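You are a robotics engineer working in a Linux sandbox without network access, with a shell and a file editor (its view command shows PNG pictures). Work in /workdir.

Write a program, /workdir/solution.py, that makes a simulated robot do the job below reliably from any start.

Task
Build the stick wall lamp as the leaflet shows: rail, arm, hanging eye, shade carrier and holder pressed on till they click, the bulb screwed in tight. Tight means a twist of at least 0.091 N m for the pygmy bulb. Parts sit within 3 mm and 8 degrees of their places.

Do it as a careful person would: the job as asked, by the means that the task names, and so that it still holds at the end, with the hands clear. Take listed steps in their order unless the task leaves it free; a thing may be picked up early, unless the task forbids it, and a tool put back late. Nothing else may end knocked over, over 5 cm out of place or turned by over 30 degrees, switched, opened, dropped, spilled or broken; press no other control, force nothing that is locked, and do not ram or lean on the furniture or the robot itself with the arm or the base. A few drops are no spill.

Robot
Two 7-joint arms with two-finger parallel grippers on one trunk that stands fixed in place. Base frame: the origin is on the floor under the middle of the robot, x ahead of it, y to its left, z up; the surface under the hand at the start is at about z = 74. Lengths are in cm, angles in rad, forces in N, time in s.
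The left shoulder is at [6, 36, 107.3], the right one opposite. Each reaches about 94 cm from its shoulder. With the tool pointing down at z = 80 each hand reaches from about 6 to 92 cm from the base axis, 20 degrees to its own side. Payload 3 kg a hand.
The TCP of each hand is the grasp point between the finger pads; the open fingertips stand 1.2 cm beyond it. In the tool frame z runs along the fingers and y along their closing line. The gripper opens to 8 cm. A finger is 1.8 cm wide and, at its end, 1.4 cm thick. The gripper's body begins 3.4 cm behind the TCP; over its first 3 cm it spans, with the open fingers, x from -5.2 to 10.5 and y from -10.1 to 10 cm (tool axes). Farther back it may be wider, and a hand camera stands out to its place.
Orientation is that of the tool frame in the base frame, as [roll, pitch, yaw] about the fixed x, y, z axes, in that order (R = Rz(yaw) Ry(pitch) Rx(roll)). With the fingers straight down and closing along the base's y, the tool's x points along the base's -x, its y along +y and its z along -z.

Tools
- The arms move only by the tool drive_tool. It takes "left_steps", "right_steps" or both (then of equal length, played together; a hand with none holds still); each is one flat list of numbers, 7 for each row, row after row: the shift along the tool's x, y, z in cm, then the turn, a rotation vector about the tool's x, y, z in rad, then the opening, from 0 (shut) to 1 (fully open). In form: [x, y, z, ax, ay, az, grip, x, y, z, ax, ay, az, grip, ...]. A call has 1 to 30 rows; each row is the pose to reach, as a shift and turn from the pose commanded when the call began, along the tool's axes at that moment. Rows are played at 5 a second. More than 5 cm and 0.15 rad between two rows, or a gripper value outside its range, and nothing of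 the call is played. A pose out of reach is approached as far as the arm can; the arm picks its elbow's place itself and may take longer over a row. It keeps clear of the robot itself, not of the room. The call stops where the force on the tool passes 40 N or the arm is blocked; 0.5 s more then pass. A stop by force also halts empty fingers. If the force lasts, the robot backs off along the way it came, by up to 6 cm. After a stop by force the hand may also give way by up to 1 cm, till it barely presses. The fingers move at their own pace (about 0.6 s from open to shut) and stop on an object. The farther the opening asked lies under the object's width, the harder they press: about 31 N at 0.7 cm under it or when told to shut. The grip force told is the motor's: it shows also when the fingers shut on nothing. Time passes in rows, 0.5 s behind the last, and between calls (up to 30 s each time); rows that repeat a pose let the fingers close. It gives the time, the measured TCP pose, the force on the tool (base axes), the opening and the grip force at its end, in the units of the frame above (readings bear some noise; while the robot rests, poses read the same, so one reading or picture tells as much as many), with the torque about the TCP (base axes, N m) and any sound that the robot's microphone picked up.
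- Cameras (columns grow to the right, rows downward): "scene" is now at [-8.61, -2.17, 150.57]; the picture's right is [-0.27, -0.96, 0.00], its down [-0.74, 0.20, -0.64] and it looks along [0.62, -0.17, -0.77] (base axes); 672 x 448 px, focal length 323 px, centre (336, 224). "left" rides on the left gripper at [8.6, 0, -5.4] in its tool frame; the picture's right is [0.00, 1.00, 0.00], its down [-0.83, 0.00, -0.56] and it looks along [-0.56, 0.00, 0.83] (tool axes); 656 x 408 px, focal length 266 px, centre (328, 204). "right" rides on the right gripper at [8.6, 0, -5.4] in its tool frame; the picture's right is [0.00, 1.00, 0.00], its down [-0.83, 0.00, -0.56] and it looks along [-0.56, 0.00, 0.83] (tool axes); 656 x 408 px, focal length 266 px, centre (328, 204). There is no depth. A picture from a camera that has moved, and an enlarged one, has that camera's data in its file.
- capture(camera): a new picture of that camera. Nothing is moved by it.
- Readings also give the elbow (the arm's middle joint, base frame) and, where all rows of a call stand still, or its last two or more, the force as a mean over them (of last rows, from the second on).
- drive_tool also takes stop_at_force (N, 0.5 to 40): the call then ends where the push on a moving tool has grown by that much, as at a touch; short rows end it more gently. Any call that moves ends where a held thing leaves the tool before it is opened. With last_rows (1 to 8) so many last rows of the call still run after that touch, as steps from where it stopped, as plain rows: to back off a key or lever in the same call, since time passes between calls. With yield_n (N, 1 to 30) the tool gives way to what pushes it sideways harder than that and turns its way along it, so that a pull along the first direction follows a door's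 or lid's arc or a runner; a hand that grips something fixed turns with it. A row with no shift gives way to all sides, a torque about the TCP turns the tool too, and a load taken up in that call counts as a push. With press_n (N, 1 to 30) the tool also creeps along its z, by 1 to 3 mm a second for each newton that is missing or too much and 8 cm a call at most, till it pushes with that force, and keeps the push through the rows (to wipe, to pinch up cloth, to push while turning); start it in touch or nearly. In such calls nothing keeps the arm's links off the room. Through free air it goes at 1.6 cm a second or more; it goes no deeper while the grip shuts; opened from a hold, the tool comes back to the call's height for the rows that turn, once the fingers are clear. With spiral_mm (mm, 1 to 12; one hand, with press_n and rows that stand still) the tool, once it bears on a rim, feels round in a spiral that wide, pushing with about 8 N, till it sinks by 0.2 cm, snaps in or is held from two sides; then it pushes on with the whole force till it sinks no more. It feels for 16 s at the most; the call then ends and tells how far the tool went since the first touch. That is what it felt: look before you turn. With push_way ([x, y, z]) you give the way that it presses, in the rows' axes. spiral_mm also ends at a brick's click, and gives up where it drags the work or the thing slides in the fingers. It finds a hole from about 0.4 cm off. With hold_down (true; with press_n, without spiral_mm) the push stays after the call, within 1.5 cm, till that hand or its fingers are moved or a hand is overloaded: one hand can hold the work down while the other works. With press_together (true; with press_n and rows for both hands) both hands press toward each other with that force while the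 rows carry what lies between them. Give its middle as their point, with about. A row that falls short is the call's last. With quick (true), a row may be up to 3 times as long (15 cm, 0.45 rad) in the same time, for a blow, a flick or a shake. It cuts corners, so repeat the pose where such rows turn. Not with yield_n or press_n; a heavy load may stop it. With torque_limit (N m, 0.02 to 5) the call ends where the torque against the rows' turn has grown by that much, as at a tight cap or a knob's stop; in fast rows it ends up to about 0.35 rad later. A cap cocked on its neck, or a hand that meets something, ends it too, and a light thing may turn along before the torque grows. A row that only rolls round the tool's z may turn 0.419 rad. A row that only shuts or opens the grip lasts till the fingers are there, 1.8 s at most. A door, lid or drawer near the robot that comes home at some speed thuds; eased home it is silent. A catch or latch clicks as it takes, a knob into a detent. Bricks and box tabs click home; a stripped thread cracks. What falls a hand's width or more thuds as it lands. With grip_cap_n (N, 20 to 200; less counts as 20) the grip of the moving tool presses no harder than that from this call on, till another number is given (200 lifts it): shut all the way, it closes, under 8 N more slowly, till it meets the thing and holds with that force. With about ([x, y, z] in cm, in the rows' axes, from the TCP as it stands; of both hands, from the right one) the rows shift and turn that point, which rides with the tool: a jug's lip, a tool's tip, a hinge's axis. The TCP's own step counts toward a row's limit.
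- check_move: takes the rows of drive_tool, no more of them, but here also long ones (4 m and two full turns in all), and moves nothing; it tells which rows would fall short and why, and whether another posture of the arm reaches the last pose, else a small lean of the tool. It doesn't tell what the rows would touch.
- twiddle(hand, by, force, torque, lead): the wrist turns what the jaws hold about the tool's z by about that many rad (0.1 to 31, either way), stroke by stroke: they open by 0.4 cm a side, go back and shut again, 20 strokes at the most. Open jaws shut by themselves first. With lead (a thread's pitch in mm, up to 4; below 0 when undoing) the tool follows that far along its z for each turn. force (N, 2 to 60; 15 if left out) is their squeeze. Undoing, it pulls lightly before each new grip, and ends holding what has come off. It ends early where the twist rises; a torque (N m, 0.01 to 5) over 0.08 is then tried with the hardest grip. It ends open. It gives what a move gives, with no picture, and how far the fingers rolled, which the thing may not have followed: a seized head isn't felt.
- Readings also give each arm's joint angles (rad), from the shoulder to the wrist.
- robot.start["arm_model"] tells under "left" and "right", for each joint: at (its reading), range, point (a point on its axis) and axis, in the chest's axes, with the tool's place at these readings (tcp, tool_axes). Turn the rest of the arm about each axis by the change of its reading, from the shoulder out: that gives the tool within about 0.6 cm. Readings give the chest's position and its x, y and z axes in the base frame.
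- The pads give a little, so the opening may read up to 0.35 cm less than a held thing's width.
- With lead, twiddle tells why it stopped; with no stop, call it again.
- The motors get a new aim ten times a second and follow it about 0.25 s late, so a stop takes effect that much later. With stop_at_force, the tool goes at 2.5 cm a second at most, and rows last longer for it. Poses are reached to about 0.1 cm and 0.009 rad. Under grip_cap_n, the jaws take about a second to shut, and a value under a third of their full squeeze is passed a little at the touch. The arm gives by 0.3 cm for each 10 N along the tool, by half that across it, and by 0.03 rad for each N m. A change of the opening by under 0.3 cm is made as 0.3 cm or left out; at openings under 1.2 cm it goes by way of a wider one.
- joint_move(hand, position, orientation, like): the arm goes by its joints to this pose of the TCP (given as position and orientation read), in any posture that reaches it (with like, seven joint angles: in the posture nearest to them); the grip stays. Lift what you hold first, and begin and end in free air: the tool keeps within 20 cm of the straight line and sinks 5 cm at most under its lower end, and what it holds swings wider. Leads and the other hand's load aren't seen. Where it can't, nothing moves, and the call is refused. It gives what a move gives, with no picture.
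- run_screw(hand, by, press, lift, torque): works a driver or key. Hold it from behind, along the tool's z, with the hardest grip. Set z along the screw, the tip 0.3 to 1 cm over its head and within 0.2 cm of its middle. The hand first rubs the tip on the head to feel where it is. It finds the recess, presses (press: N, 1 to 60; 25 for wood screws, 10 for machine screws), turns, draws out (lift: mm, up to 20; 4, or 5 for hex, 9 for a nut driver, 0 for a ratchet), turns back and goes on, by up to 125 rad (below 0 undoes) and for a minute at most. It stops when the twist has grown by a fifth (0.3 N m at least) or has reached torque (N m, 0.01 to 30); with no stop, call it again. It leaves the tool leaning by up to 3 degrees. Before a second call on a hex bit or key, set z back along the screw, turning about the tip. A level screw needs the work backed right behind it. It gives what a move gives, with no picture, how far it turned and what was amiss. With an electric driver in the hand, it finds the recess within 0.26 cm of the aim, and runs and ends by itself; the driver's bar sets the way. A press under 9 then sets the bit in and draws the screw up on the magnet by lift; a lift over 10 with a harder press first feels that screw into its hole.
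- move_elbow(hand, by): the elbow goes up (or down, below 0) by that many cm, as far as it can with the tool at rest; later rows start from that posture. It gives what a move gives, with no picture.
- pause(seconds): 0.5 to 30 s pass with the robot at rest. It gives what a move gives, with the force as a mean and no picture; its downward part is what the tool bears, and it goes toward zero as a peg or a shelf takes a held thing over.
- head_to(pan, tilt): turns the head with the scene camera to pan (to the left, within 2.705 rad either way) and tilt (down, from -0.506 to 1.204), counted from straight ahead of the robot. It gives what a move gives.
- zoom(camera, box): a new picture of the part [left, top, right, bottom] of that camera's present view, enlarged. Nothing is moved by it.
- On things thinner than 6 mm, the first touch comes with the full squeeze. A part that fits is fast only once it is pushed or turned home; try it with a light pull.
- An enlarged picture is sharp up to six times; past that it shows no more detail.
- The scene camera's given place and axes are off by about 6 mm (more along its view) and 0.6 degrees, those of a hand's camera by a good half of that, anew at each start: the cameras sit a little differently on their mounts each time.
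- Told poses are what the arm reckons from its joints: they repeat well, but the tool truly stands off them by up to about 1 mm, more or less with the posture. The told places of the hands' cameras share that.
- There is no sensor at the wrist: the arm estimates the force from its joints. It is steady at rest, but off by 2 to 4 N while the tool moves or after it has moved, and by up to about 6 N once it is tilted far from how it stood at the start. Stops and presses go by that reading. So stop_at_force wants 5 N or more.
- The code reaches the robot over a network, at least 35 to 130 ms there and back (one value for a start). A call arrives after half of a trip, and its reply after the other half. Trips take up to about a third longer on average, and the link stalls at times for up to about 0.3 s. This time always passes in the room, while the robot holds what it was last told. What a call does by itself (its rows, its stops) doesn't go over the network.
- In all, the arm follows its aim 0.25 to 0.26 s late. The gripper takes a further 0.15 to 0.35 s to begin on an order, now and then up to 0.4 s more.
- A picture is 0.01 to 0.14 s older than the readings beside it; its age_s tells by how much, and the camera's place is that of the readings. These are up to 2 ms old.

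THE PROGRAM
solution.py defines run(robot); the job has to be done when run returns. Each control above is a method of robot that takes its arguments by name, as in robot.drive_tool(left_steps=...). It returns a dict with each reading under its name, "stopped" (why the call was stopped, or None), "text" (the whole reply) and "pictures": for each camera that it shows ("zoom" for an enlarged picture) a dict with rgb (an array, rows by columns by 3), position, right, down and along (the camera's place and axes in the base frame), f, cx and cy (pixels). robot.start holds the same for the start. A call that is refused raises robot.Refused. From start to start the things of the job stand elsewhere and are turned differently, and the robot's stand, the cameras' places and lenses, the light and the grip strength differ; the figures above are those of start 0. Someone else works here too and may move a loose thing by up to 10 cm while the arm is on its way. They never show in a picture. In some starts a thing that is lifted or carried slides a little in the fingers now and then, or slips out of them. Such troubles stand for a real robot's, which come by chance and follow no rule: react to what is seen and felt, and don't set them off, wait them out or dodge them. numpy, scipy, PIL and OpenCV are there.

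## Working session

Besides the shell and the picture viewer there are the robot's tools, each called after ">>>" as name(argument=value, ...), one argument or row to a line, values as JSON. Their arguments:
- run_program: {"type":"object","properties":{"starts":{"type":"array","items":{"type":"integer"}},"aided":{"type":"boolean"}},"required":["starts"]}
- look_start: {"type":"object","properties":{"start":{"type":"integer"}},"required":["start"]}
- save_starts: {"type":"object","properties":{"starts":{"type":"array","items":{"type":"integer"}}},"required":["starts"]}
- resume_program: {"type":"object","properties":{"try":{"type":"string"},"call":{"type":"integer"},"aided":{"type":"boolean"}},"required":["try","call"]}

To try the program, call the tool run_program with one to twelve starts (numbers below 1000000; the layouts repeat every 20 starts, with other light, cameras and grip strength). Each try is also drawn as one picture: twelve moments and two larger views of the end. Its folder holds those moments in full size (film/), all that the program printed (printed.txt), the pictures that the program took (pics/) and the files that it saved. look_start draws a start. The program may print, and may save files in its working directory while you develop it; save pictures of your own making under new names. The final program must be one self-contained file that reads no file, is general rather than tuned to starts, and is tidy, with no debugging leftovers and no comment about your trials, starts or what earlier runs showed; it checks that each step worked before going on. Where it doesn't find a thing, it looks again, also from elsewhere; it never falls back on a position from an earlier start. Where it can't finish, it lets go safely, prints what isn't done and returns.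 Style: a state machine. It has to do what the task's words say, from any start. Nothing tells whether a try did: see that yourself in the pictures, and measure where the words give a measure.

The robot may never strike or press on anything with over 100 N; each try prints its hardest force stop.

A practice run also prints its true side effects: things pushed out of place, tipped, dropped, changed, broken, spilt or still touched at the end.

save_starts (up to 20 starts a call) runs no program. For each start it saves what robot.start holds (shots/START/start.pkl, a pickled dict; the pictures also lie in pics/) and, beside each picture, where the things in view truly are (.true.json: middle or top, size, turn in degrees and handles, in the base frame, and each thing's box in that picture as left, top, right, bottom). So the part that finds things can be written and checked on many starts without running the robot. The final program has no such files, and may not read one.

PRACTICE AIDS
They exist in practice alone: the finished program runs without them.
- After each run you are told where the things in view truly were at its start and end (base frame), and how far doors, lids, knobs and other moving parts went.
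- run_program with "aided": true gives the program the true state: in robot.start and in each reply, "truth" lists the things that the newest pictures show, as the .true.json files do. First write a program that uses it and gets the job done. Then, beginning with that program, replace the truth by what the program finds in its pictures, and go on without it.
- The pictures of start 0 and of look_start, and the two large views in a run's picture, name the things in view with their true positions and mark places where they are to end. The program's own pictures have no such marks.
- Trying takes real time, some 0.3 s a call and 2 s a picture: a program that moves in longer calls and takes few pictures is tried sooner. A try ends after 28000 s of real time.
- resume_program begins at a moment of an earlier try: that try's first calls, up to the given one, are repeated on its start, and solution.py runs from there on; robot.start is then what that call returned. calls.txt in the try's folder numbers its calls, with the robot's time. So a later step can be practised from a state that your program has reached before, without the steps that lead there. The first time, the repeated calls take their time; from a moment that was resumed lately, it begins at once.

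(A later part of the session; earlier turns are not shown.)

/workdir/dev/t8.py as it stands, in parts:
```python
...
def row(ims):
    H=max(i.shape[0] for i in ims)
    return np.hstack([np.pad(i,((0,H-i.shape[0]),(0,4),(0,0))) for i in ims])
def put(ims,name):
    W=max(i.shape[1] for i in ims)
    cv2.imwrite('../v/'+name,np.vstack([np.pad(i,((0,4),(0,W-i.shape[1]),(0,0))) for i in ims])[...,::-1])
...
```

View /workdir/v/a.png

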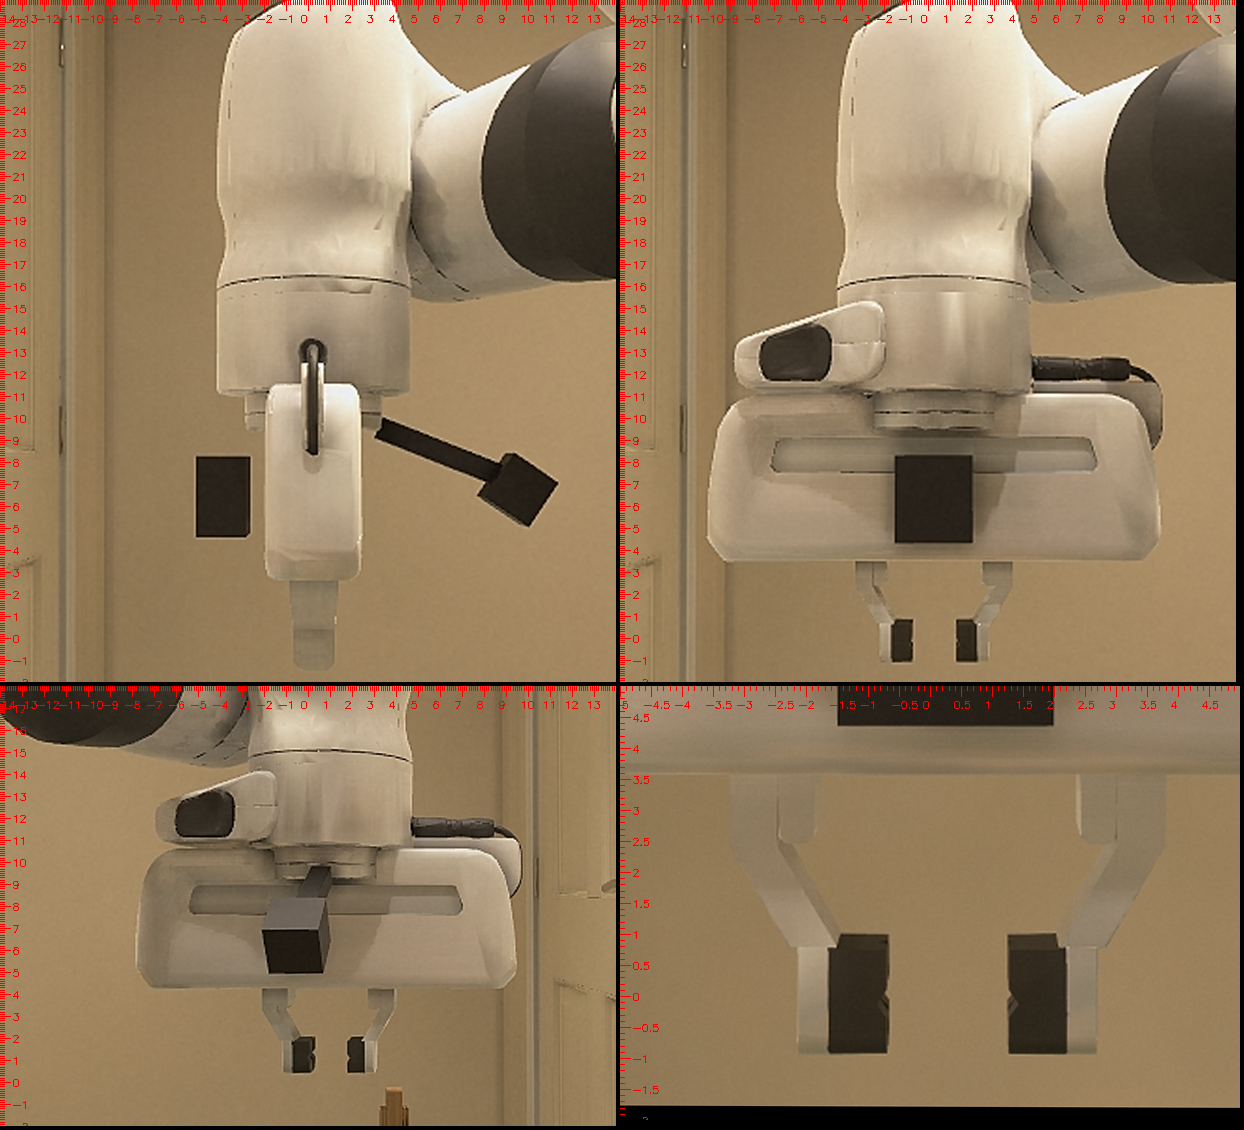

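View /workdir/v/b.png

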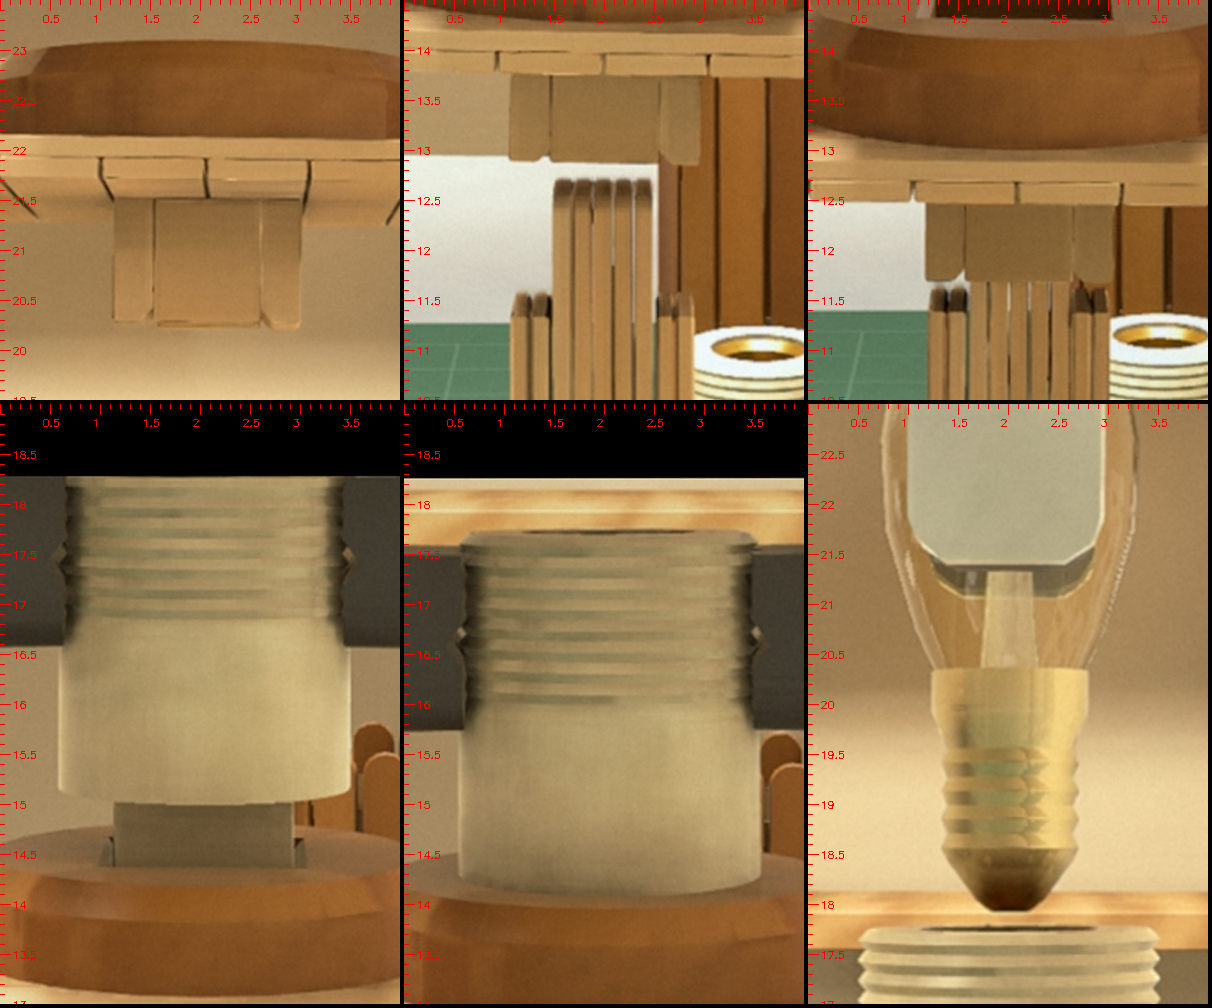

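```bash
cd /workdir; ls; ls dev runs; cat dev/lib.py; cat dev/geo.py
```

```text
dev
pics
runs
shots
solution.py
start0
v
dev:
S.pkl
S2.pkl
e1.py
geo.py
lib.py
meas.py
mont.py
t1.py
t2.py
t3.py
t4.py
t5.py
t6.py
t7.py
t8.py

runs:
002_start1
003_start0
004_start0
005_start0
006_start0
007_start0
008_start0
009_start0
010_start0
011_start0
import numpy as np, pickle
from scipy.spatial.transform import Rotation as Rot
np.set_printoptions(precision=3,suppress=True,linewidth=160)
def rpy(o): return Rot.from_euler('xyz',o).as_matrix()
def Rz(a): return Rot.from_euler('z',a).as_matrix()
def Ry(a): return Rot.from_euler('y',a).as_matrix()
def Rx(a): return Rot.from_euler('x',a).as_matrix()
DOWN=np.diag([-1.,1,-1])
CAM=np.array([8.6,0,-5.4]); 
CAMR=np.array([[0,1,0],[-0.827,0,-0.562],[-0.562,0,0.827]]).T
class Bot:
    def __init__(s,robot):
        s.r=robot; s.last=robot.start; s.grip={'left':1.,'right':1.}
        s.log=[]
    def pose(s,h):
        return np.array(s.last[h+'_position'],float), rpy(s.last[h+'_orientation'])
    def note(s,r):
        if 'left_position' in r: s.last=r
        return r
    def go(s,h,p,R=None,grip=None,step=4.0,astep=0.13,hold=0,**kw):
        p0,R0=s.pose(h)
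        if R is None: R=R0
        if grip is not None: s.grip[h]=grip
        d=R0.T@(np.array(p,float)-p0); w=Rot.from_matrix(R0.T@R).as_rotvec()
        n=int(max(1,np.ceil(np.linalg.norm(d)/step),np.ceil(np.linalg.norm(w)/astep)))
        if n+hold>30:
            s.go(h,p0+R0@d/2,R0@Rot.from_rotvec(w/2).as_matrix(),grip,step,astep,0,**kw)
            return s.go(h,p,R,grip,step,astep,hold,**kw)
        rows=[]
        for i in list(range(1,n+1))+[n]*hold: rows+=list(d*i/n)+list(w*i/n)+[s.grip[h]]
        r=s.note(s.r.drive_tool(**{h+'_steps':[float(x) for x in rows]},**kw))
        p1,R1=s.pose(h)
        print('go',h,np.array(p,float),'err',p1-p,Rot.from_matrix(R1@R.T).as_rotvec(),'F',r[h+'_force'],'gap',r[h+'_finger_gap'],'stop',r['stopped'], 't',r['t'])
        return r
    def look(s,h,target,dist,yaw=0,pitch=0):
        R=Rz(yaw)@Ry(pitch)@DOWN
        al=R@CAMR[:,2]
        c=np.array(target,float)-al*dist
        return s.go(h,c-R@CAM,R)
    def zoom_at(s,cam,pic,P,half):
        d=np.array(P,float)-pic['position']; z=d@pic['along']
        u=pic['cx']+pic['f']*(d@pic['right'])/z; v=pic['cy']+pic['f']*(d@pic['down'])/z
        H,W=pic['rgb'].shape[:2]
        hw=pic['f']*half/z; hh=hw*H/W
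        return s.r.zoom(camera=cam,box=[int(max(0,u-hw)),int(max(0,v-hh)),int(min(W,u+hw)),int(min(H,v+hh))])['pictures']['zoom']
def TT(R=np.eye(3),p=(0,0,0)):
    M=np.eye(4);M[:3,:3]=R;M[:3,3]=p;return M
def ex(x): return TT(Rot.from_rotvec(x[3:6]).as_matrix(),x[:3])
B0=TT(Rz(np.radians(-92.)),[50.9,-13.5,75.9])
BB={'left':B0@np.linalg.inv(ex(np.array([0.105,0.112,0.003,0.0004,-0.0005,0.0075]))),'right':B0@np.linalg.inv(ex(np.array([0.055,0.099,-0.136,0.0007,0.0007,0.0074])))}
class Bot2(Bot):
    def bgo(s,h,p,yaw,pitch=0,n=1,**kw):
        B=BB[h]
        for i in range(n):
            r=s.go(h,B[:3,:3]@np.array(p,float)+B[:3,3],B[:3,:3]@Rz(yaw)@Ry(pitch)@DOWN,**kw)
        return r
    def where(s,h):
        p,R=s.pose(h);B=BB[h]
        return B[:3,:3].T@(p-B[:3,3])
    def rows(s,h,rows,**kw):
        r=s.note(s.r.drive_tool(**{h+'_steps':[float(x) for row in rows for x in row]},**kw))
        s.grip[h]=rows[-1][6]
        print('rows',h,kw,'at',s.where(h),'F',r[h+'_force'],'T',r[h+'_torque'],'gap',r[h+'_finger_gap'],r[h+'_grasp_force'],'stop',r['stopped'],'t',r['t'],{k:v for k,v in r.items() if not k.startswith(('left','right','chest','head','text','pictures','truth','t','stopped'))})
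        return r
    def setgrip(s,h,g,**kw): return s.rows(h,[[0,0,0,0,0,0,g]]*2,**kw)
    def shot(s,h,name,P,half):
        s.note(s.r.pause(seconds=0.5))
        pic=s.r.capture(camera=h)['pictures'][h]
        B=BB[h]
        z=s.zoom_at(h,pic,B[:3,:3]@np.array(P,float)+B[:3,3],half)
        s.log.append(dict(name=name,h=h,pic=pic,zoom=z,pose={k:s.pose(k) for k in('left','right')}))
        pickle.dump(s.log,open('shots.pkl','wb'))
    def blook(s,h,P,dist,yaw,pitch):
        B=BB[h]; return s.look(h,B[:3,:3]@np.array(P,float)+B[:3,3],dist,yaw-np.radians(92.43),pitch)
import numpy as np, cv2, pickle
from scipy.spatial.transform import Rotation as Rot
from scipy.ndimage import map_coordinates, gaussian_filter, gaussian_filter1d
from scipy.optimize import least_squares
np.set_printoptions(precision=3,suppress=True,linewidth=170)
def T(R=np.eye(3),p=(0,0,0)):
    M=np.eye(4);M[:3,:3]=R;M[:3,3]=p;return M
def inv(M): return T(M[:3,:3].T,-M[:3,:3].T@M[:3,3])
def ex(x): return T(Rot.from_rotvec(x[3:6]).as_matrix(),x[:3])
def lg(M): return np.r_[M[:3,3],Rot.from_matrix(M[:3,:3]).as_rotvec()]
def yawT(a,p): return T(Rot.from_euler('z',a).as_matrix(),p)
def ap(M,P): return P@M[:3,:3].T+M[:3,3]
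def camT(pic):
    R=np.array([pic['right'],pic['down'],pic['along']],float).T
    u,_,v=np.linalg.svd(R); return T(u@v,pic['position'])
def proj(pic,C,P):
    Q=ap(inv(C),P); return np.stack([pic['cx']+pic['f']*Q[...,0]/Q[...,2],pic['cy']+pic['f']*Q[...,1]/Q[...,2]],-1),Q[...,2]
def samp(img,uv): return map_coordinates(img,[uv[...,1]-0.5,uv[...,0]-0.5],order=1,mode='nearest')
def grid_pts():
    P=[];D=[]
    for x in range(-35,36,2):
        for y in range(-13,14,2):
            for o in(-.45,.45): P.append([x,y+o,0]);D.append([0,1,0])
    for y in range(-14,15,2):
        for x in range(-34,35,2):
            for o in(-.45,.45): P.append([x+o,y,0]);D.append([1,0,0])
    return np.array(P,float),np.array(D,float)
GP,GD=grid_pts()
def grid_obs(pic,C,rng):
    rgb=pic['rgb'].astype(np.float32); H,W=rgb.shape[:2]
    green=(rgb[...,1]>rgb[...,0]*1.08)&(rgb[...,1]>rgb[...,2]*1.05)
    green=cv2.erode(cv2.medianBlur(green.astype(np.uint8),5),np.ones((3,3)))
    g=np.log(rgb.sum(2)+10)
    uv,z=proj(pic,C,GP); uv2,_=proj(pic,C,GP+GD*0.3)
    ok=(z>3)&(uv[:,0]>8)&(uv[:,0]<W-8)&(uv[:,1]>8)&(uv[:,1]<H-8)
    idx=np.nonzero(ok)[0]; uv=uv[ok]; t=(uv2[ok]-uv); n=t[:,::-1]*[1,-1]; n/=np.linalg.norm(n,axis=1)[:,None]
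    N=np.cross(GD[ok],[0,0,1]); sc=np.abs(((proj(pic,C,GP[ok]+N*0.1)[0]-uv)*n).sum(1))*10
    s=np.arange(-rng-0.25,rng+0.251,0.02)
    pts=uv[:,None,None]+n[:,None,None]*(sc[:,None]*s)[:,:,None,None]+t[:,None,None]*np.linspace(-1,1,7)[None,None,:,None]
    pr=samp(g,pts).mean(2); gm=samp(green.astype(np.float32),pts).min((1,2))>0.5
    sig=max(0.05,0.8/np.median(sc))/0.02
    rd=-gaussian_filter1d(pr,sig,axis=1,order=2,mode='nearest',truncate=6)*sig**2
    rd[:,:12]=-1;rd[:,-12:]=-1
    k=rd.argmax(1);i=np.arange(len(k));a,b,c=rd[i,k-1],rd[i,k],rd[i,np.minimum(k+1,len(s)-1)]
    off=s[k]+0.02*0.5*(a-c)/np.minimum(a-2*b+c,-1e-9)
    good=gm&(b>0.008)&(a>-1)&(c>-1)&(sc>3.5)
    return GP[idx][good],(uv+n*(off*sc)[:,None])[good],n[good]
def fit_grid(pic,C,rngs=(0.8,0.4,0.2)):
    for rng in rngs:
        P,uv,n=grid_obs(pic,C,rng)
        f=lambda x:((proj(pic,C@ex(x),P)[0]-uv)*n).sum(1)
        r=least_squares(f,np.zeros(6),loss='soft_l1',f_scale=0.3)
        C=C@ex(r.x)
    return C,r.fun,(P,uv,n)
```

```bash
cd /workdir; cat dev/meas.py; cat dev/t8.py; cat dev/e1.py; cat shots/0/pics/*scene*.true.json 2>/dev/null | head -100; ls shots/0 shots/0/pics
```

```text
from geo import *
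def rect(pic,C,a0,a1,b0,b1,c,k,plane='xy'):
    A,Bb=np.meshgrid(np.arange(round((a1-a0)*k))/k+a0+.5/k,b1-np.arange(round((b1-b0)*k))/k-.5/k)
    P={'xy':np.stack([A,Bb,A*0+c],-1),'xz':np.stack([A,A*0+c,Bb],-1),'yz':np.stack([A*0+c,A,Bb],-1)}[plane]
    uv,_=proj(pic,C,P)
    m=cv2.remap(pic['rgb'],(uv[...,0]-.5).astype(np.float32),(uv[...,1]-.5).astype(np.float32),cv2.INTER_CUBIC)
    st=0.5 if k>=60 else 1
    for x in np.arange(np.ceil(a0*10),a1*10)/10:
        u=int(round((x-a0)*k)); big=abs(x/st-round(x/st))<1e-6
        cv2.line(m,(u,0),(u,10 if big else 4),(255,0,0))
        if big: cv2.putText(m,'%g'%x,(u-8,22),0,.35,(255,0,0))
    for y in np.arange(np.ceil(b0*10),b1*10)/10:
        v=int(round((b1-y)*k)); big=abs(y/st-round(y/st))<1e-6
        cv2.line(m,(0,v),(10 if big else 4,v),(255,0,0))
        if big: cv2.putText(m,'%g'%y,(12,v+4),0,.35,(255,0,0))
    return m
def tri(views):
    A=np.zeros((3,3));b=np.zeros(3);L=[]
    for pic,C,(u,v) in views:
        d=C[:3,:3]@np.array([(u-pic['cx'])/pic['f'],(v-pic['cy'])/pic['f'],1]);d/=np.linalg.norm(d)
        M=np.eye(3)-np.outer(d,d);A+=M;b+=M@C[:3,3];L.append((M,C[:3,3]))
    p=np.linalg.solve(A,b)
    return p,max(np.linalg.norm(M@(p-c)) for M,c in L)
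from meas import *
exec(open('lib.py').read())
E={'left':ex(np.array([0.481,0.082,0.215,-0.153/57.3,-0.201/57.3,0.06/57.3])),'right':ex(np.array([0.235,-0.053,0.33,0.143/57.3,0.071/57.3,0.106/57.3]))}
def row(ims):
    H=max(i.shape[0] for i in ims)
    return np.hstack([np.pad(i,((0,H-i.shape[0]),(0,4),(0,0))) for i in ims])
def put(ims,name):
    W=max(i.shape[1] for i in ims)
    cv2.imwrite('../v/'+name,np.vstack([np.pad(i,((0,4),(0,W-i.shape[1]),(0,0))) for i in ims])[...,::-1])
def camB(s): return inv(BB[s['h']])@camT(s['zoom'])@E[s['h']]
if __name__=='__main__':
    S=pickle.load(open('../runs/011_start0/shots.pkl','rb'))
    def Rt(i,*a,**k):
        s=S[i]; p,R=s['pose']['left']; Tl=inv(BB['left'])@T(R,p)@T(np.diag([1,-1,-1.]))
        return rect(s['zoom'],inv(Tl)@camB(s),*a,**k)
    put([row([Rt(0,-14,14,-2,29,0,22,plane='xz'),Rt(2,-14,14,-2,29,0,22,plane='yz')]),row([Rt(4,-14,14,-2,18,8,22,plane='yz'),Rt(3,-5,5,-2,5,-0.9,62,plane='yz')])],'a.png')
    S=pickle.load(open('../runs/009_start0/shots.pkl','rb'))
    for i,s in enumerate(S): print(i,s['name'],s['h'],inv(BB['right'])[:3]@np.r_[s['pose']['right'][0],1])
    def R(i,*a,**k): return rect(S[i]['zoom'],camB(S[i]),*a,**k)
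    put([row([R(4,0,4,19.5,23.5,-4.9,100,plane='yz'),R(5,0,4,10.5,14.5,-4.5,100,plane='yz'),R(7,0,4,10.5,14.5,-4.9,100,plane='yz')]),row([R(8,0,4,13,19,-4.9,100,plane='yz'),R(10,0,4,13,19,-4,100,plane='yz'),R(11,0,4,17,23,-4,100,plane='yz')])],'b.png')
def run(robot):
    b=Bot2(robot)
    L='left';Rr='right'
    b.bgo(L,[-20,2,16],np.pi/2,grip=0.25,n=2)
    b.blook(Rr,[-20,2,24],50,np.pi,-0.97)
    b.shot(Rr,'side',[-20,2,28],28)
    b.shot(Rr,'side',[-20,2,21],14)
    b.bgo(L,[-20,2,16],0,n=2)
    b.shot(Rr,'back',[-20,2,28],28)
    b.shot(Rr,'back',[-20,2,18],6)
    b.bgo(L,[-20,2,16],np.pi/2,n=1)
    r=b.bgo(L,[-20,2,16],np.pi*0.95,n=2)
    b.shot(Rr,'front',[-20,2,28],28)
    r=robot.check_move(left_steps=[0,0,0,0,0,-1,0.25]); print(r)
{"time_s": 0.0, "things": [{"name": "slatted back plate", "centre": [52.9, -13.6, 76.6], "size": [21.3, 11.3, 1.5], "yaw": -92.0, "tilt": 0, "foot_top_z": [75.9, 77.4], "box": [281, 203, 358, 244]}, {"name": "triangle brace", "centre": [52.2, 5.0, 79.1], "size": [5.0, 0.4, 6.5], "yaw": -92.0, "tilt": 0, "foot_top_z": [75.9, 82.4], "box": [247, 222, 265, 238]}, {"name": "triangle brace", "centre": [59.1, 4.7, 79.1], "size": [5.0, 0.4, 6.5], "yaw": -92.0, "tilt": 0, "foot_top_z": [75.9, 82.4], "box": [246, 204, 263, 220]}, {"name": "drum shade", "centre": [55.1, -43.2, 81.6], "size": [5.6, 5.6, 11.4], "yaw": -92.0, "tilt": 0, "foot_top_z": [75.9, 87.3], "box": [399, 166, 424, 206]}, {"name": "notched rail", "centre": [43.2, 7.4, 77.2], "size": [11.4, 1.0, 1.0], "yaw": -92.0, "tilt": 0, "foot_top_z": [76.7, 77.6], "box": [228, 256, 272, 269]}, {"name": "forked arm", "centre": [58.1, 15.2, 81.8], "size": [1.0, 1.9, 11.8], "yaw": -92.0, "tilt": 0, "foot_top_z": [75.9, 87.7], "box": [205, 200, 219, 228]}, {"name": "hanging eye", "centre": [47.7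, 17.9, 76.5], "size": [3.7, 2.0, 1.2], "yaw": -92.0, "tilt": 0, "foot_top_z": [75.9, 77.1], "box": [204, 255, 217, 264]}, {"name": "shade carrier", "centre": [42.6, -32.1, 77.2], "size": [5.8, 5.8, 2.6], "yaw": -92.0, "tilt": 0, "foot_top_z": [75.9, 78.5], "box": [377, 224, 403, 244]}, {"name": "ribbed bulb holder", "centre": [54.5, -32.7, 78.1], "size": [3.0, 3.0, 4.3], "yaw": -92.0, "tilt": 0, "foot_top_z": [76.0, 80.3], "box": [372, 194, 383, 208]}, {"name": "pygmy bulb", "centre": [42.1, -42.6, 79.1], "size": [2.6, 2.6, 6.4], "yaw": -92.0, "tilt": 0, "foot_top_z": [75.9, 82.3], "box": [422, 214, 432, 228]}, {"name": "green craft board", "centre": [50.9, -13.5, 76.1], "size": [74.0, 30.0, 4.3], "yaw": -92.0, "tilt": 0, "foot_top_z": [74.0, 78.3], "box": [186, 179, 458, 302]}, {"name": "stick wall lamp leaflet", "centre": [81.0, -12.3, 87.3], "size": [42.0, 19.3, 26.5], "yaw": -89.0, "tilt": 0, "foot_top_z": [74.0, 100.5], "box": [214, 81, 362, 199]}]}shots/0:
pics
start.pkl

shots/0/pics:
000_left.json
000_left.png
000_left.true.json
000_right.json
000_right.png
000_right.true.json
000_scene.json
000_scene.png
000_scene.true.json
```

View /workdir/start0/pics/000_scene.png

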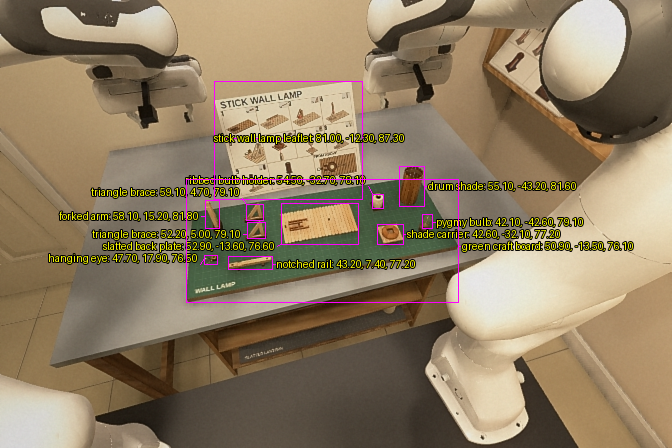

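```bash
cd /workdir; ls v pics; cat runs/009_start0/printed.txt | tail -120 | cut -c1-260
```

```text
pics:

v:
a.png
b.png
l1.png
l2.png
p0.png
p1.png
p2.png
p3.png
p4.png
p5.png
p6.png
p7.png
go left [47.584 17.016 89.914] err [-0.074  0.044  0.146] [ 0.    -0.006  0.002] F [0.9, -1.9, -2.1] gap 3.22 stop None t 108.7
go left [47.58  17.022 77.464] err [-0.11  -0.012  0.026] [ 0.006  0.008 -0.001] F [1.1, 0.0, 0.1] gap 3.22 stop None t 110.1
go left [47.58  17.022 77.464] err [ 0.01  -0.012  0.016] [-0.005  0.    -0.001] F [1.3, -0.1, -0.5] gap 3.22 stop None t 110.9
rows left {} at [-30.279  -4.461   1.556] F [2.3, 0.1, -0.7] T [0.11, 0.13, -0.12] gap 1.12 30.7 stop None t 112.3 {}
go left [47.582 17.019 83.914] err [-0.082 -0.079 -0.024] [ 0.003 -0.001  0.008] F [1.5, 0.2, -1.2] gap 1.12 stop None t 113.4
go left [53.268 -3.49  83.901] err [-0.008  0.03  -0.021] [-0.001 -0.001  0.003] F [1.3, 0.7, -1.3] gap 1.12 stop None t 115.2
go left [53.266 -3.488 79.401] err [-0.016  0.008  0.049] [-0.001  0.    -0.009] F [0.3, -0.2, -0.6] gap 1.12 stop None t 116.2
go left [53.266 -3.488 79.401] err [-0.026  0.038 -0.061] [ 0.001 -0.     0.003] F [0.3, -0.6, -0.4] gap 1.12 stop None t 117.0
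go left [53.266 -3.488 79.401] err [ 0.034 -0.082  0.029] [ 0.    -0.001  0.001] F [-0.4, -0.4, -0.1] gap 1.12 stop None t 117.8
rows left {'stop_at_force': 6} at [-9.899  2.089  2.959] F [0.0, -0.2, 0.1] T [0.2, 0.11, 0.1] gap 1.12 31.0 stop stopped in row 5 (left hand): the force on the tool changed by as much as was asked; the commanded pose now lies on the row's line, as far along a
rows left {'stop_at_force': 20} at [-9.88   2.109  2.929] F [-0.4, -0.2, 0.4] T [0.17, 0.27, 0.04] gap 1.12 30.9 stop stopped in row 10 (left hand): the force on the tool changed by as much as was asked; the commanded pose now lies on the row's line, as far al
rows left {} at [-9.888  2.059  2.919] F [-0.1, -0.5, 0.2] T [0.14, 0.26, -0.06] gap 2.42 0.0 stop None t 127.9 {}
go left [53.353 -1.493 85.902] err [ 0.057  0.013 -0.062] [ 0.    -0.001  0.001] F [1.8, -0.5, -0.3] gap 2.42 stop None t 128.9
go left [53.908 11.49  95.909] err [0.022 0.09  0.041] [-0.     0.003 -0.004] F [0.7, -1.1, -0.5] gap 2.42 stop None t 130.7
go left [53.829 10.833 98.493] err [ 0.001 -0.083 -0.003] [-0.002 -0.001 -0.   ] F [-0.3, -1.7, 0.0] gap 2.42 stop None t 132.8
go right [ 42.521 -32.093  96.055] err [-0.021 -0.107  0.015] [ 0.001 -0.002  0.002] F [2.0, 1.6, 0.4] gap 8.01 stop None t 134.8
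go right [ 42.508 -32.105  77.855] err [-0.008  0.125 -0.065] [0.001 0.001 0.002] F [-0.1, 0.3, 1.2] gap 8.01 stop None t 136.4
go right [ 42.508 -32.105  77.855] err [ 0.012 -0.055  0.055] [ 0.003 -0.001 -0.007] F [-1.0, 0.4, 1.2] gap 8.01 stop None t 137.2
rows right {} at [19.054 -7.476  1.835] F [-0.8, 0.2, 0.8] T [0.04, 0.03, 0.08] gap 5.71 30.7 stop None t 140.5 {}
go right [ 42.521 -32.093  96.055] err [-0.031  0.113 -0.045] [-0.005  0.004  0.004] F [-1.3, 1.0, -0.2] gap 5.71 stop None t 142.1
go right [53.035 -9.566 98.032] err [0.075 0.026 0.178] [ 0.003 -0.004  0.   ] F [0.6, 0.9, 2.3] gap 5.71 stop None t 144.1
go right [53.029 -9.571 90.832] err [-0.009  0.011 -0.002] [-0.    -0.001  0.   ] F [0.4, 0.4, 0.5] gap 5.71 stop None t 146.5
go right [53.029 -9.571 90.832] err [ 0.001  0.001 -0.022] [-0.    -0.001  0.   ] F [0.7, 0.4, -0.2] gap 5.71 stop None t 147.3
go right [53.029 -9.571 90.832] err [ 0.001  0.001 -0.012] [-0.    -0.001  0.   ] F [0.8, 0.4, -0.2] gap 5.71 stop None t 148.1
rows right {'stop_at_force': 6} at [-3.953  2.071 13.868] F [0.3, 1.5, -0.8] T [-0.02, 0.11, 0.02] gap 5.71 31.5 stop stopped in row 8 (right hand): the force on the tool changed by as much as was asked; the commanded pose now lies on the row's line, as far al
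rows right {'stop_at_force': 22} at [-4.037  2.158 13.538] F [-1.0, 1.8, 15.8] T [-0.15, 0.07, 0.15] gap 5.71 30.6 stop None t 156.0 {}
rows right {} at [-4.035  2.128 13.568] F [0.0, 1.8, 0.5] T [-0.12, 0.1, 0.13] gap 8.01 0.2 stop None t 159.6 {}
go right [53.035 -9.518 96.032] err [-0.045 -0.072 -0.832] [-0.003  0.012  0.   ] F [0.7, 2.0, 0.0] gap 8.01 stop None t 160.7
go right [ 54.51  -32.601  96.046] err [ 0.02  -0.049 -0.036] [ 0.004  0.001 -0.002] F [-1.7, 1.2, 2.2] gap 8.01 stop None t 162.5
go right [ 54.498 -32.612  79.346] err [0.182 0.112 0.444] [-0.019 -0.006  0.   ] F [0.9, 1.0, 12.1] gap 8.01 stop None t 164.1
go right [ 54.498 -32.612  79.346] err [ 0.152 -0.028  0.354] [-0.021 -0.005  0.006] F [0.6, 0.6, 18.4] gap 8.01 stop None t 164.9
rows right {} at [19.004  4.592  3.614] F [0.2, 0.5, 17.2] T [-1.13, 0.06, 0.07] gap 2.83 31.2 stop None t 166.7 {}
go right [ 54.51  -32.601  96.046] err [-0.19  -0.729 -0.746] [0.034 0.003 0.002] F [-0.6, 0.7, 0.6] gap 2.83 stop None t 168.5
go right [53.033 -9.568 96.032] err [ 0.097 -0.012  0.038] [0.003 0.005 0.002] F [-0.3, 2.1, 0.9] gap 2.83 stop None t 170.3
go right [53.032 -9.569 93.632] err [-0.032 -0.001  0.098] [ 0.    -0.006 -0.007] F [-0.9, 1.9, 3.8] gap 2.83 stop None t 171.1
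go right [53.032 -9.569 93.632] err [0.128 0.019 0.068] [0.004 0.003 0.002] F [-1.8, 2.3, 4.1] gap 2.83 stop None t 171.9
go right [53.032 -9.569 93.632] err [-0.022 -0.021  0.038] [-0.003  0.003  0.002] F [-0.6, 2.6, 3.6] gap 2.83 stop None t 172.7
rows right {'stop_at_force': 6} at [-3.98   2.057 17.448] F [-0.9, 2.8, 0.4] T [-0.18, -0.01, 0.09] gap 2.83 31.0 stop stopped in row 4 (right hand): the force on the tool changed by as much as was asked; the commanded pose now lies on the row's line, as far a
rows right {'stop_at_force': 22} at [-4.03   2.056 16.908] F [-2.1, 2.6, 13.9] T [-0.29, -0.01, 0.09] gap 2.83 31.2 stop None t 179.8 {'heard': 'snap'}
rows right {} at [-4.039  2.035 16.938] F [-0.9, 2.7, -0.2] T [-0.25, -0.03, 0.06] gap 5.63 0.1 stop None t 183.3 {}
go right [ 53.039  -9.514 101.032] err [-0.039 -0.046 -0.712] [-0.004  0.006  0.   ] F [0.4, 1.4, -1.2] gap 5.63 stop None t 184.5
go right [ 42.081 -42.58  101.062] err [-0.141  0.    -0.012] [0.004 0.001 0.004] F [0.7, 1.5, -1.2] gap 5.63 stop None t 186.9
go right [ 42.081 -42.58  101.062] err [ 0.089  0.01  -0.012] [-0.005 -0.002 -0.01 ] F [0.0, 0.8, -0.7] gap 5.63 stop None t 190.1
go right [ 42.066 -42.594  80.462] err [-0.016  0.064  0.108] [ 0.002 -0.001  0.002] F [-3.4, -0.7, 1.1] gap 5.63 stop None t 191.9
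go right [ 42.066 -42.594  80.462] err [ 0.074  0.014 -0.032] [ 0.002 -0.003  0.002] F [-2.2, -0.8, 0.4] gap 5.63 stop None t 192.7
rows right {'grip_cap_n': 20} at [29.554 -7.453  4.298] F [-1.8, -0.3, 0.4] T [0.15, -0.08, 0.01] gap 2.48 18.5 stop None t 195.2 {}
go right [ 42.081 -42.58  101.062] err [-0.051  0.11  -0.062] [-0.005  0.001  0.002] F [-0.7, 1.2, -1.6] gap 2.48 stop None t 197.0
go right [ 53.037  -9.564 101.032] err [ 0.043 -0.056  0.108] [ 0.004 -0.003 -0.001] F [0.7, 1.7, -0.1] gap 2.48 stop None t 200.1
go right [53.035 -9.566 98.332] err [-0.015  0.026 -0.012] [-0.005 -0.    -0.001] F [-1.7, 1.6, -0.6] gap 2.48 stop None t 201.7
go right [53.035 -9.566 98.332] err [ 0.075 -0.004 -0.012] [0.004 0.004 0.008] F [-1.4, 1.7, -1.1] gap 2.48 stop None t 202.5
go right [53.035 -9.566 98.332] err [-0.075  0.016  0.098] [ 0.002  0.003 -0.001] F [-1.8, 1.5, -0.6] gap 2.48 stop None t 203.3
rows right {'stop_at_force': 5} at [-3.936  2.027 20.358] F [-0.9, 1.3, 1.1] T [-0.1, -0.02, 0.04] gap 2.48 18.4 stop stopped in row 12 (right hand): the force on the tool changed by as much as was asked; the commanded pose now lies on the row's line, as far a
```

```bash
cd /workdir/dev; cat > t9.py <<'E'
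from t8 import *
S=pickle.load(open('S2.pkl','rb'))
def m(idx,name,key='zoom',sc=0.6):
    ims=[cv2.resize(S[i][key]['rgb'][::-1,::-1].copy(),None,fx=sc,fy=sc,interpolation=cv2.INTER_AREA) for i in idx]
    put([row(ims[i:i+4]) for i in range(0,len(ims),4)],name)
m(range(0,16),'a.png');m(range(16,36),'b.png')
E
python3 t9.py; ls ../runs/00[2-6]*/pics | head -80
```

```text
../runs/002_start1/pics:
000_left.json
000_left.png
000_right.json
000_right.png
000_scene.json
000_scene.png

../runs/003_start0/pics:
000_left.json
000_left.png
000_right.json
000_right.png
000_scene.json
000_scene.png
001_zoom.json
001_zoom.png
002_zoom.json
002_zoom.png
003_zoom.json
003_zoom.png
004_zoom.json
004_zoom.png
005_zoom.json
005_zoom.png
006_zoom.json
006_zoom.png
007_zoom.json
007_zoom.png
008_zoom.json
008_zoom.png
009_zoom.json
009_zoom.png

../runs/004_start0/pics:
000_left.json
000_left.png
000_right.json
000_right.png
000_scene.json
000_scene.png
003_right.json
003_right.png
004_zoom.json
004_zoom.png
005_zoom.json
005_zoom.png
006_zoom.json
006_zoom.png
007_zoom.json
007_zoom.png

../runs/005_start0/pics:
000_left.json
000_left.png
000_right.json
000_right.png
000_scene.json
000_scene.png
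005_right.json
005_right.png
006_zoom.json
006_zoom.png
007_zoom.json
007_zoom.png
008_zoom.json
008_zoom.png
009_zoom.json
009_zoom.png
010_zoom.json
010_zoom.png
011_zoom.json
011_zoom.png
012_zoom.json
012_zoom.png
013_zoom.json
013_zoom.png
014_zoom.json
014_zoom.png
015_zoom.json
```

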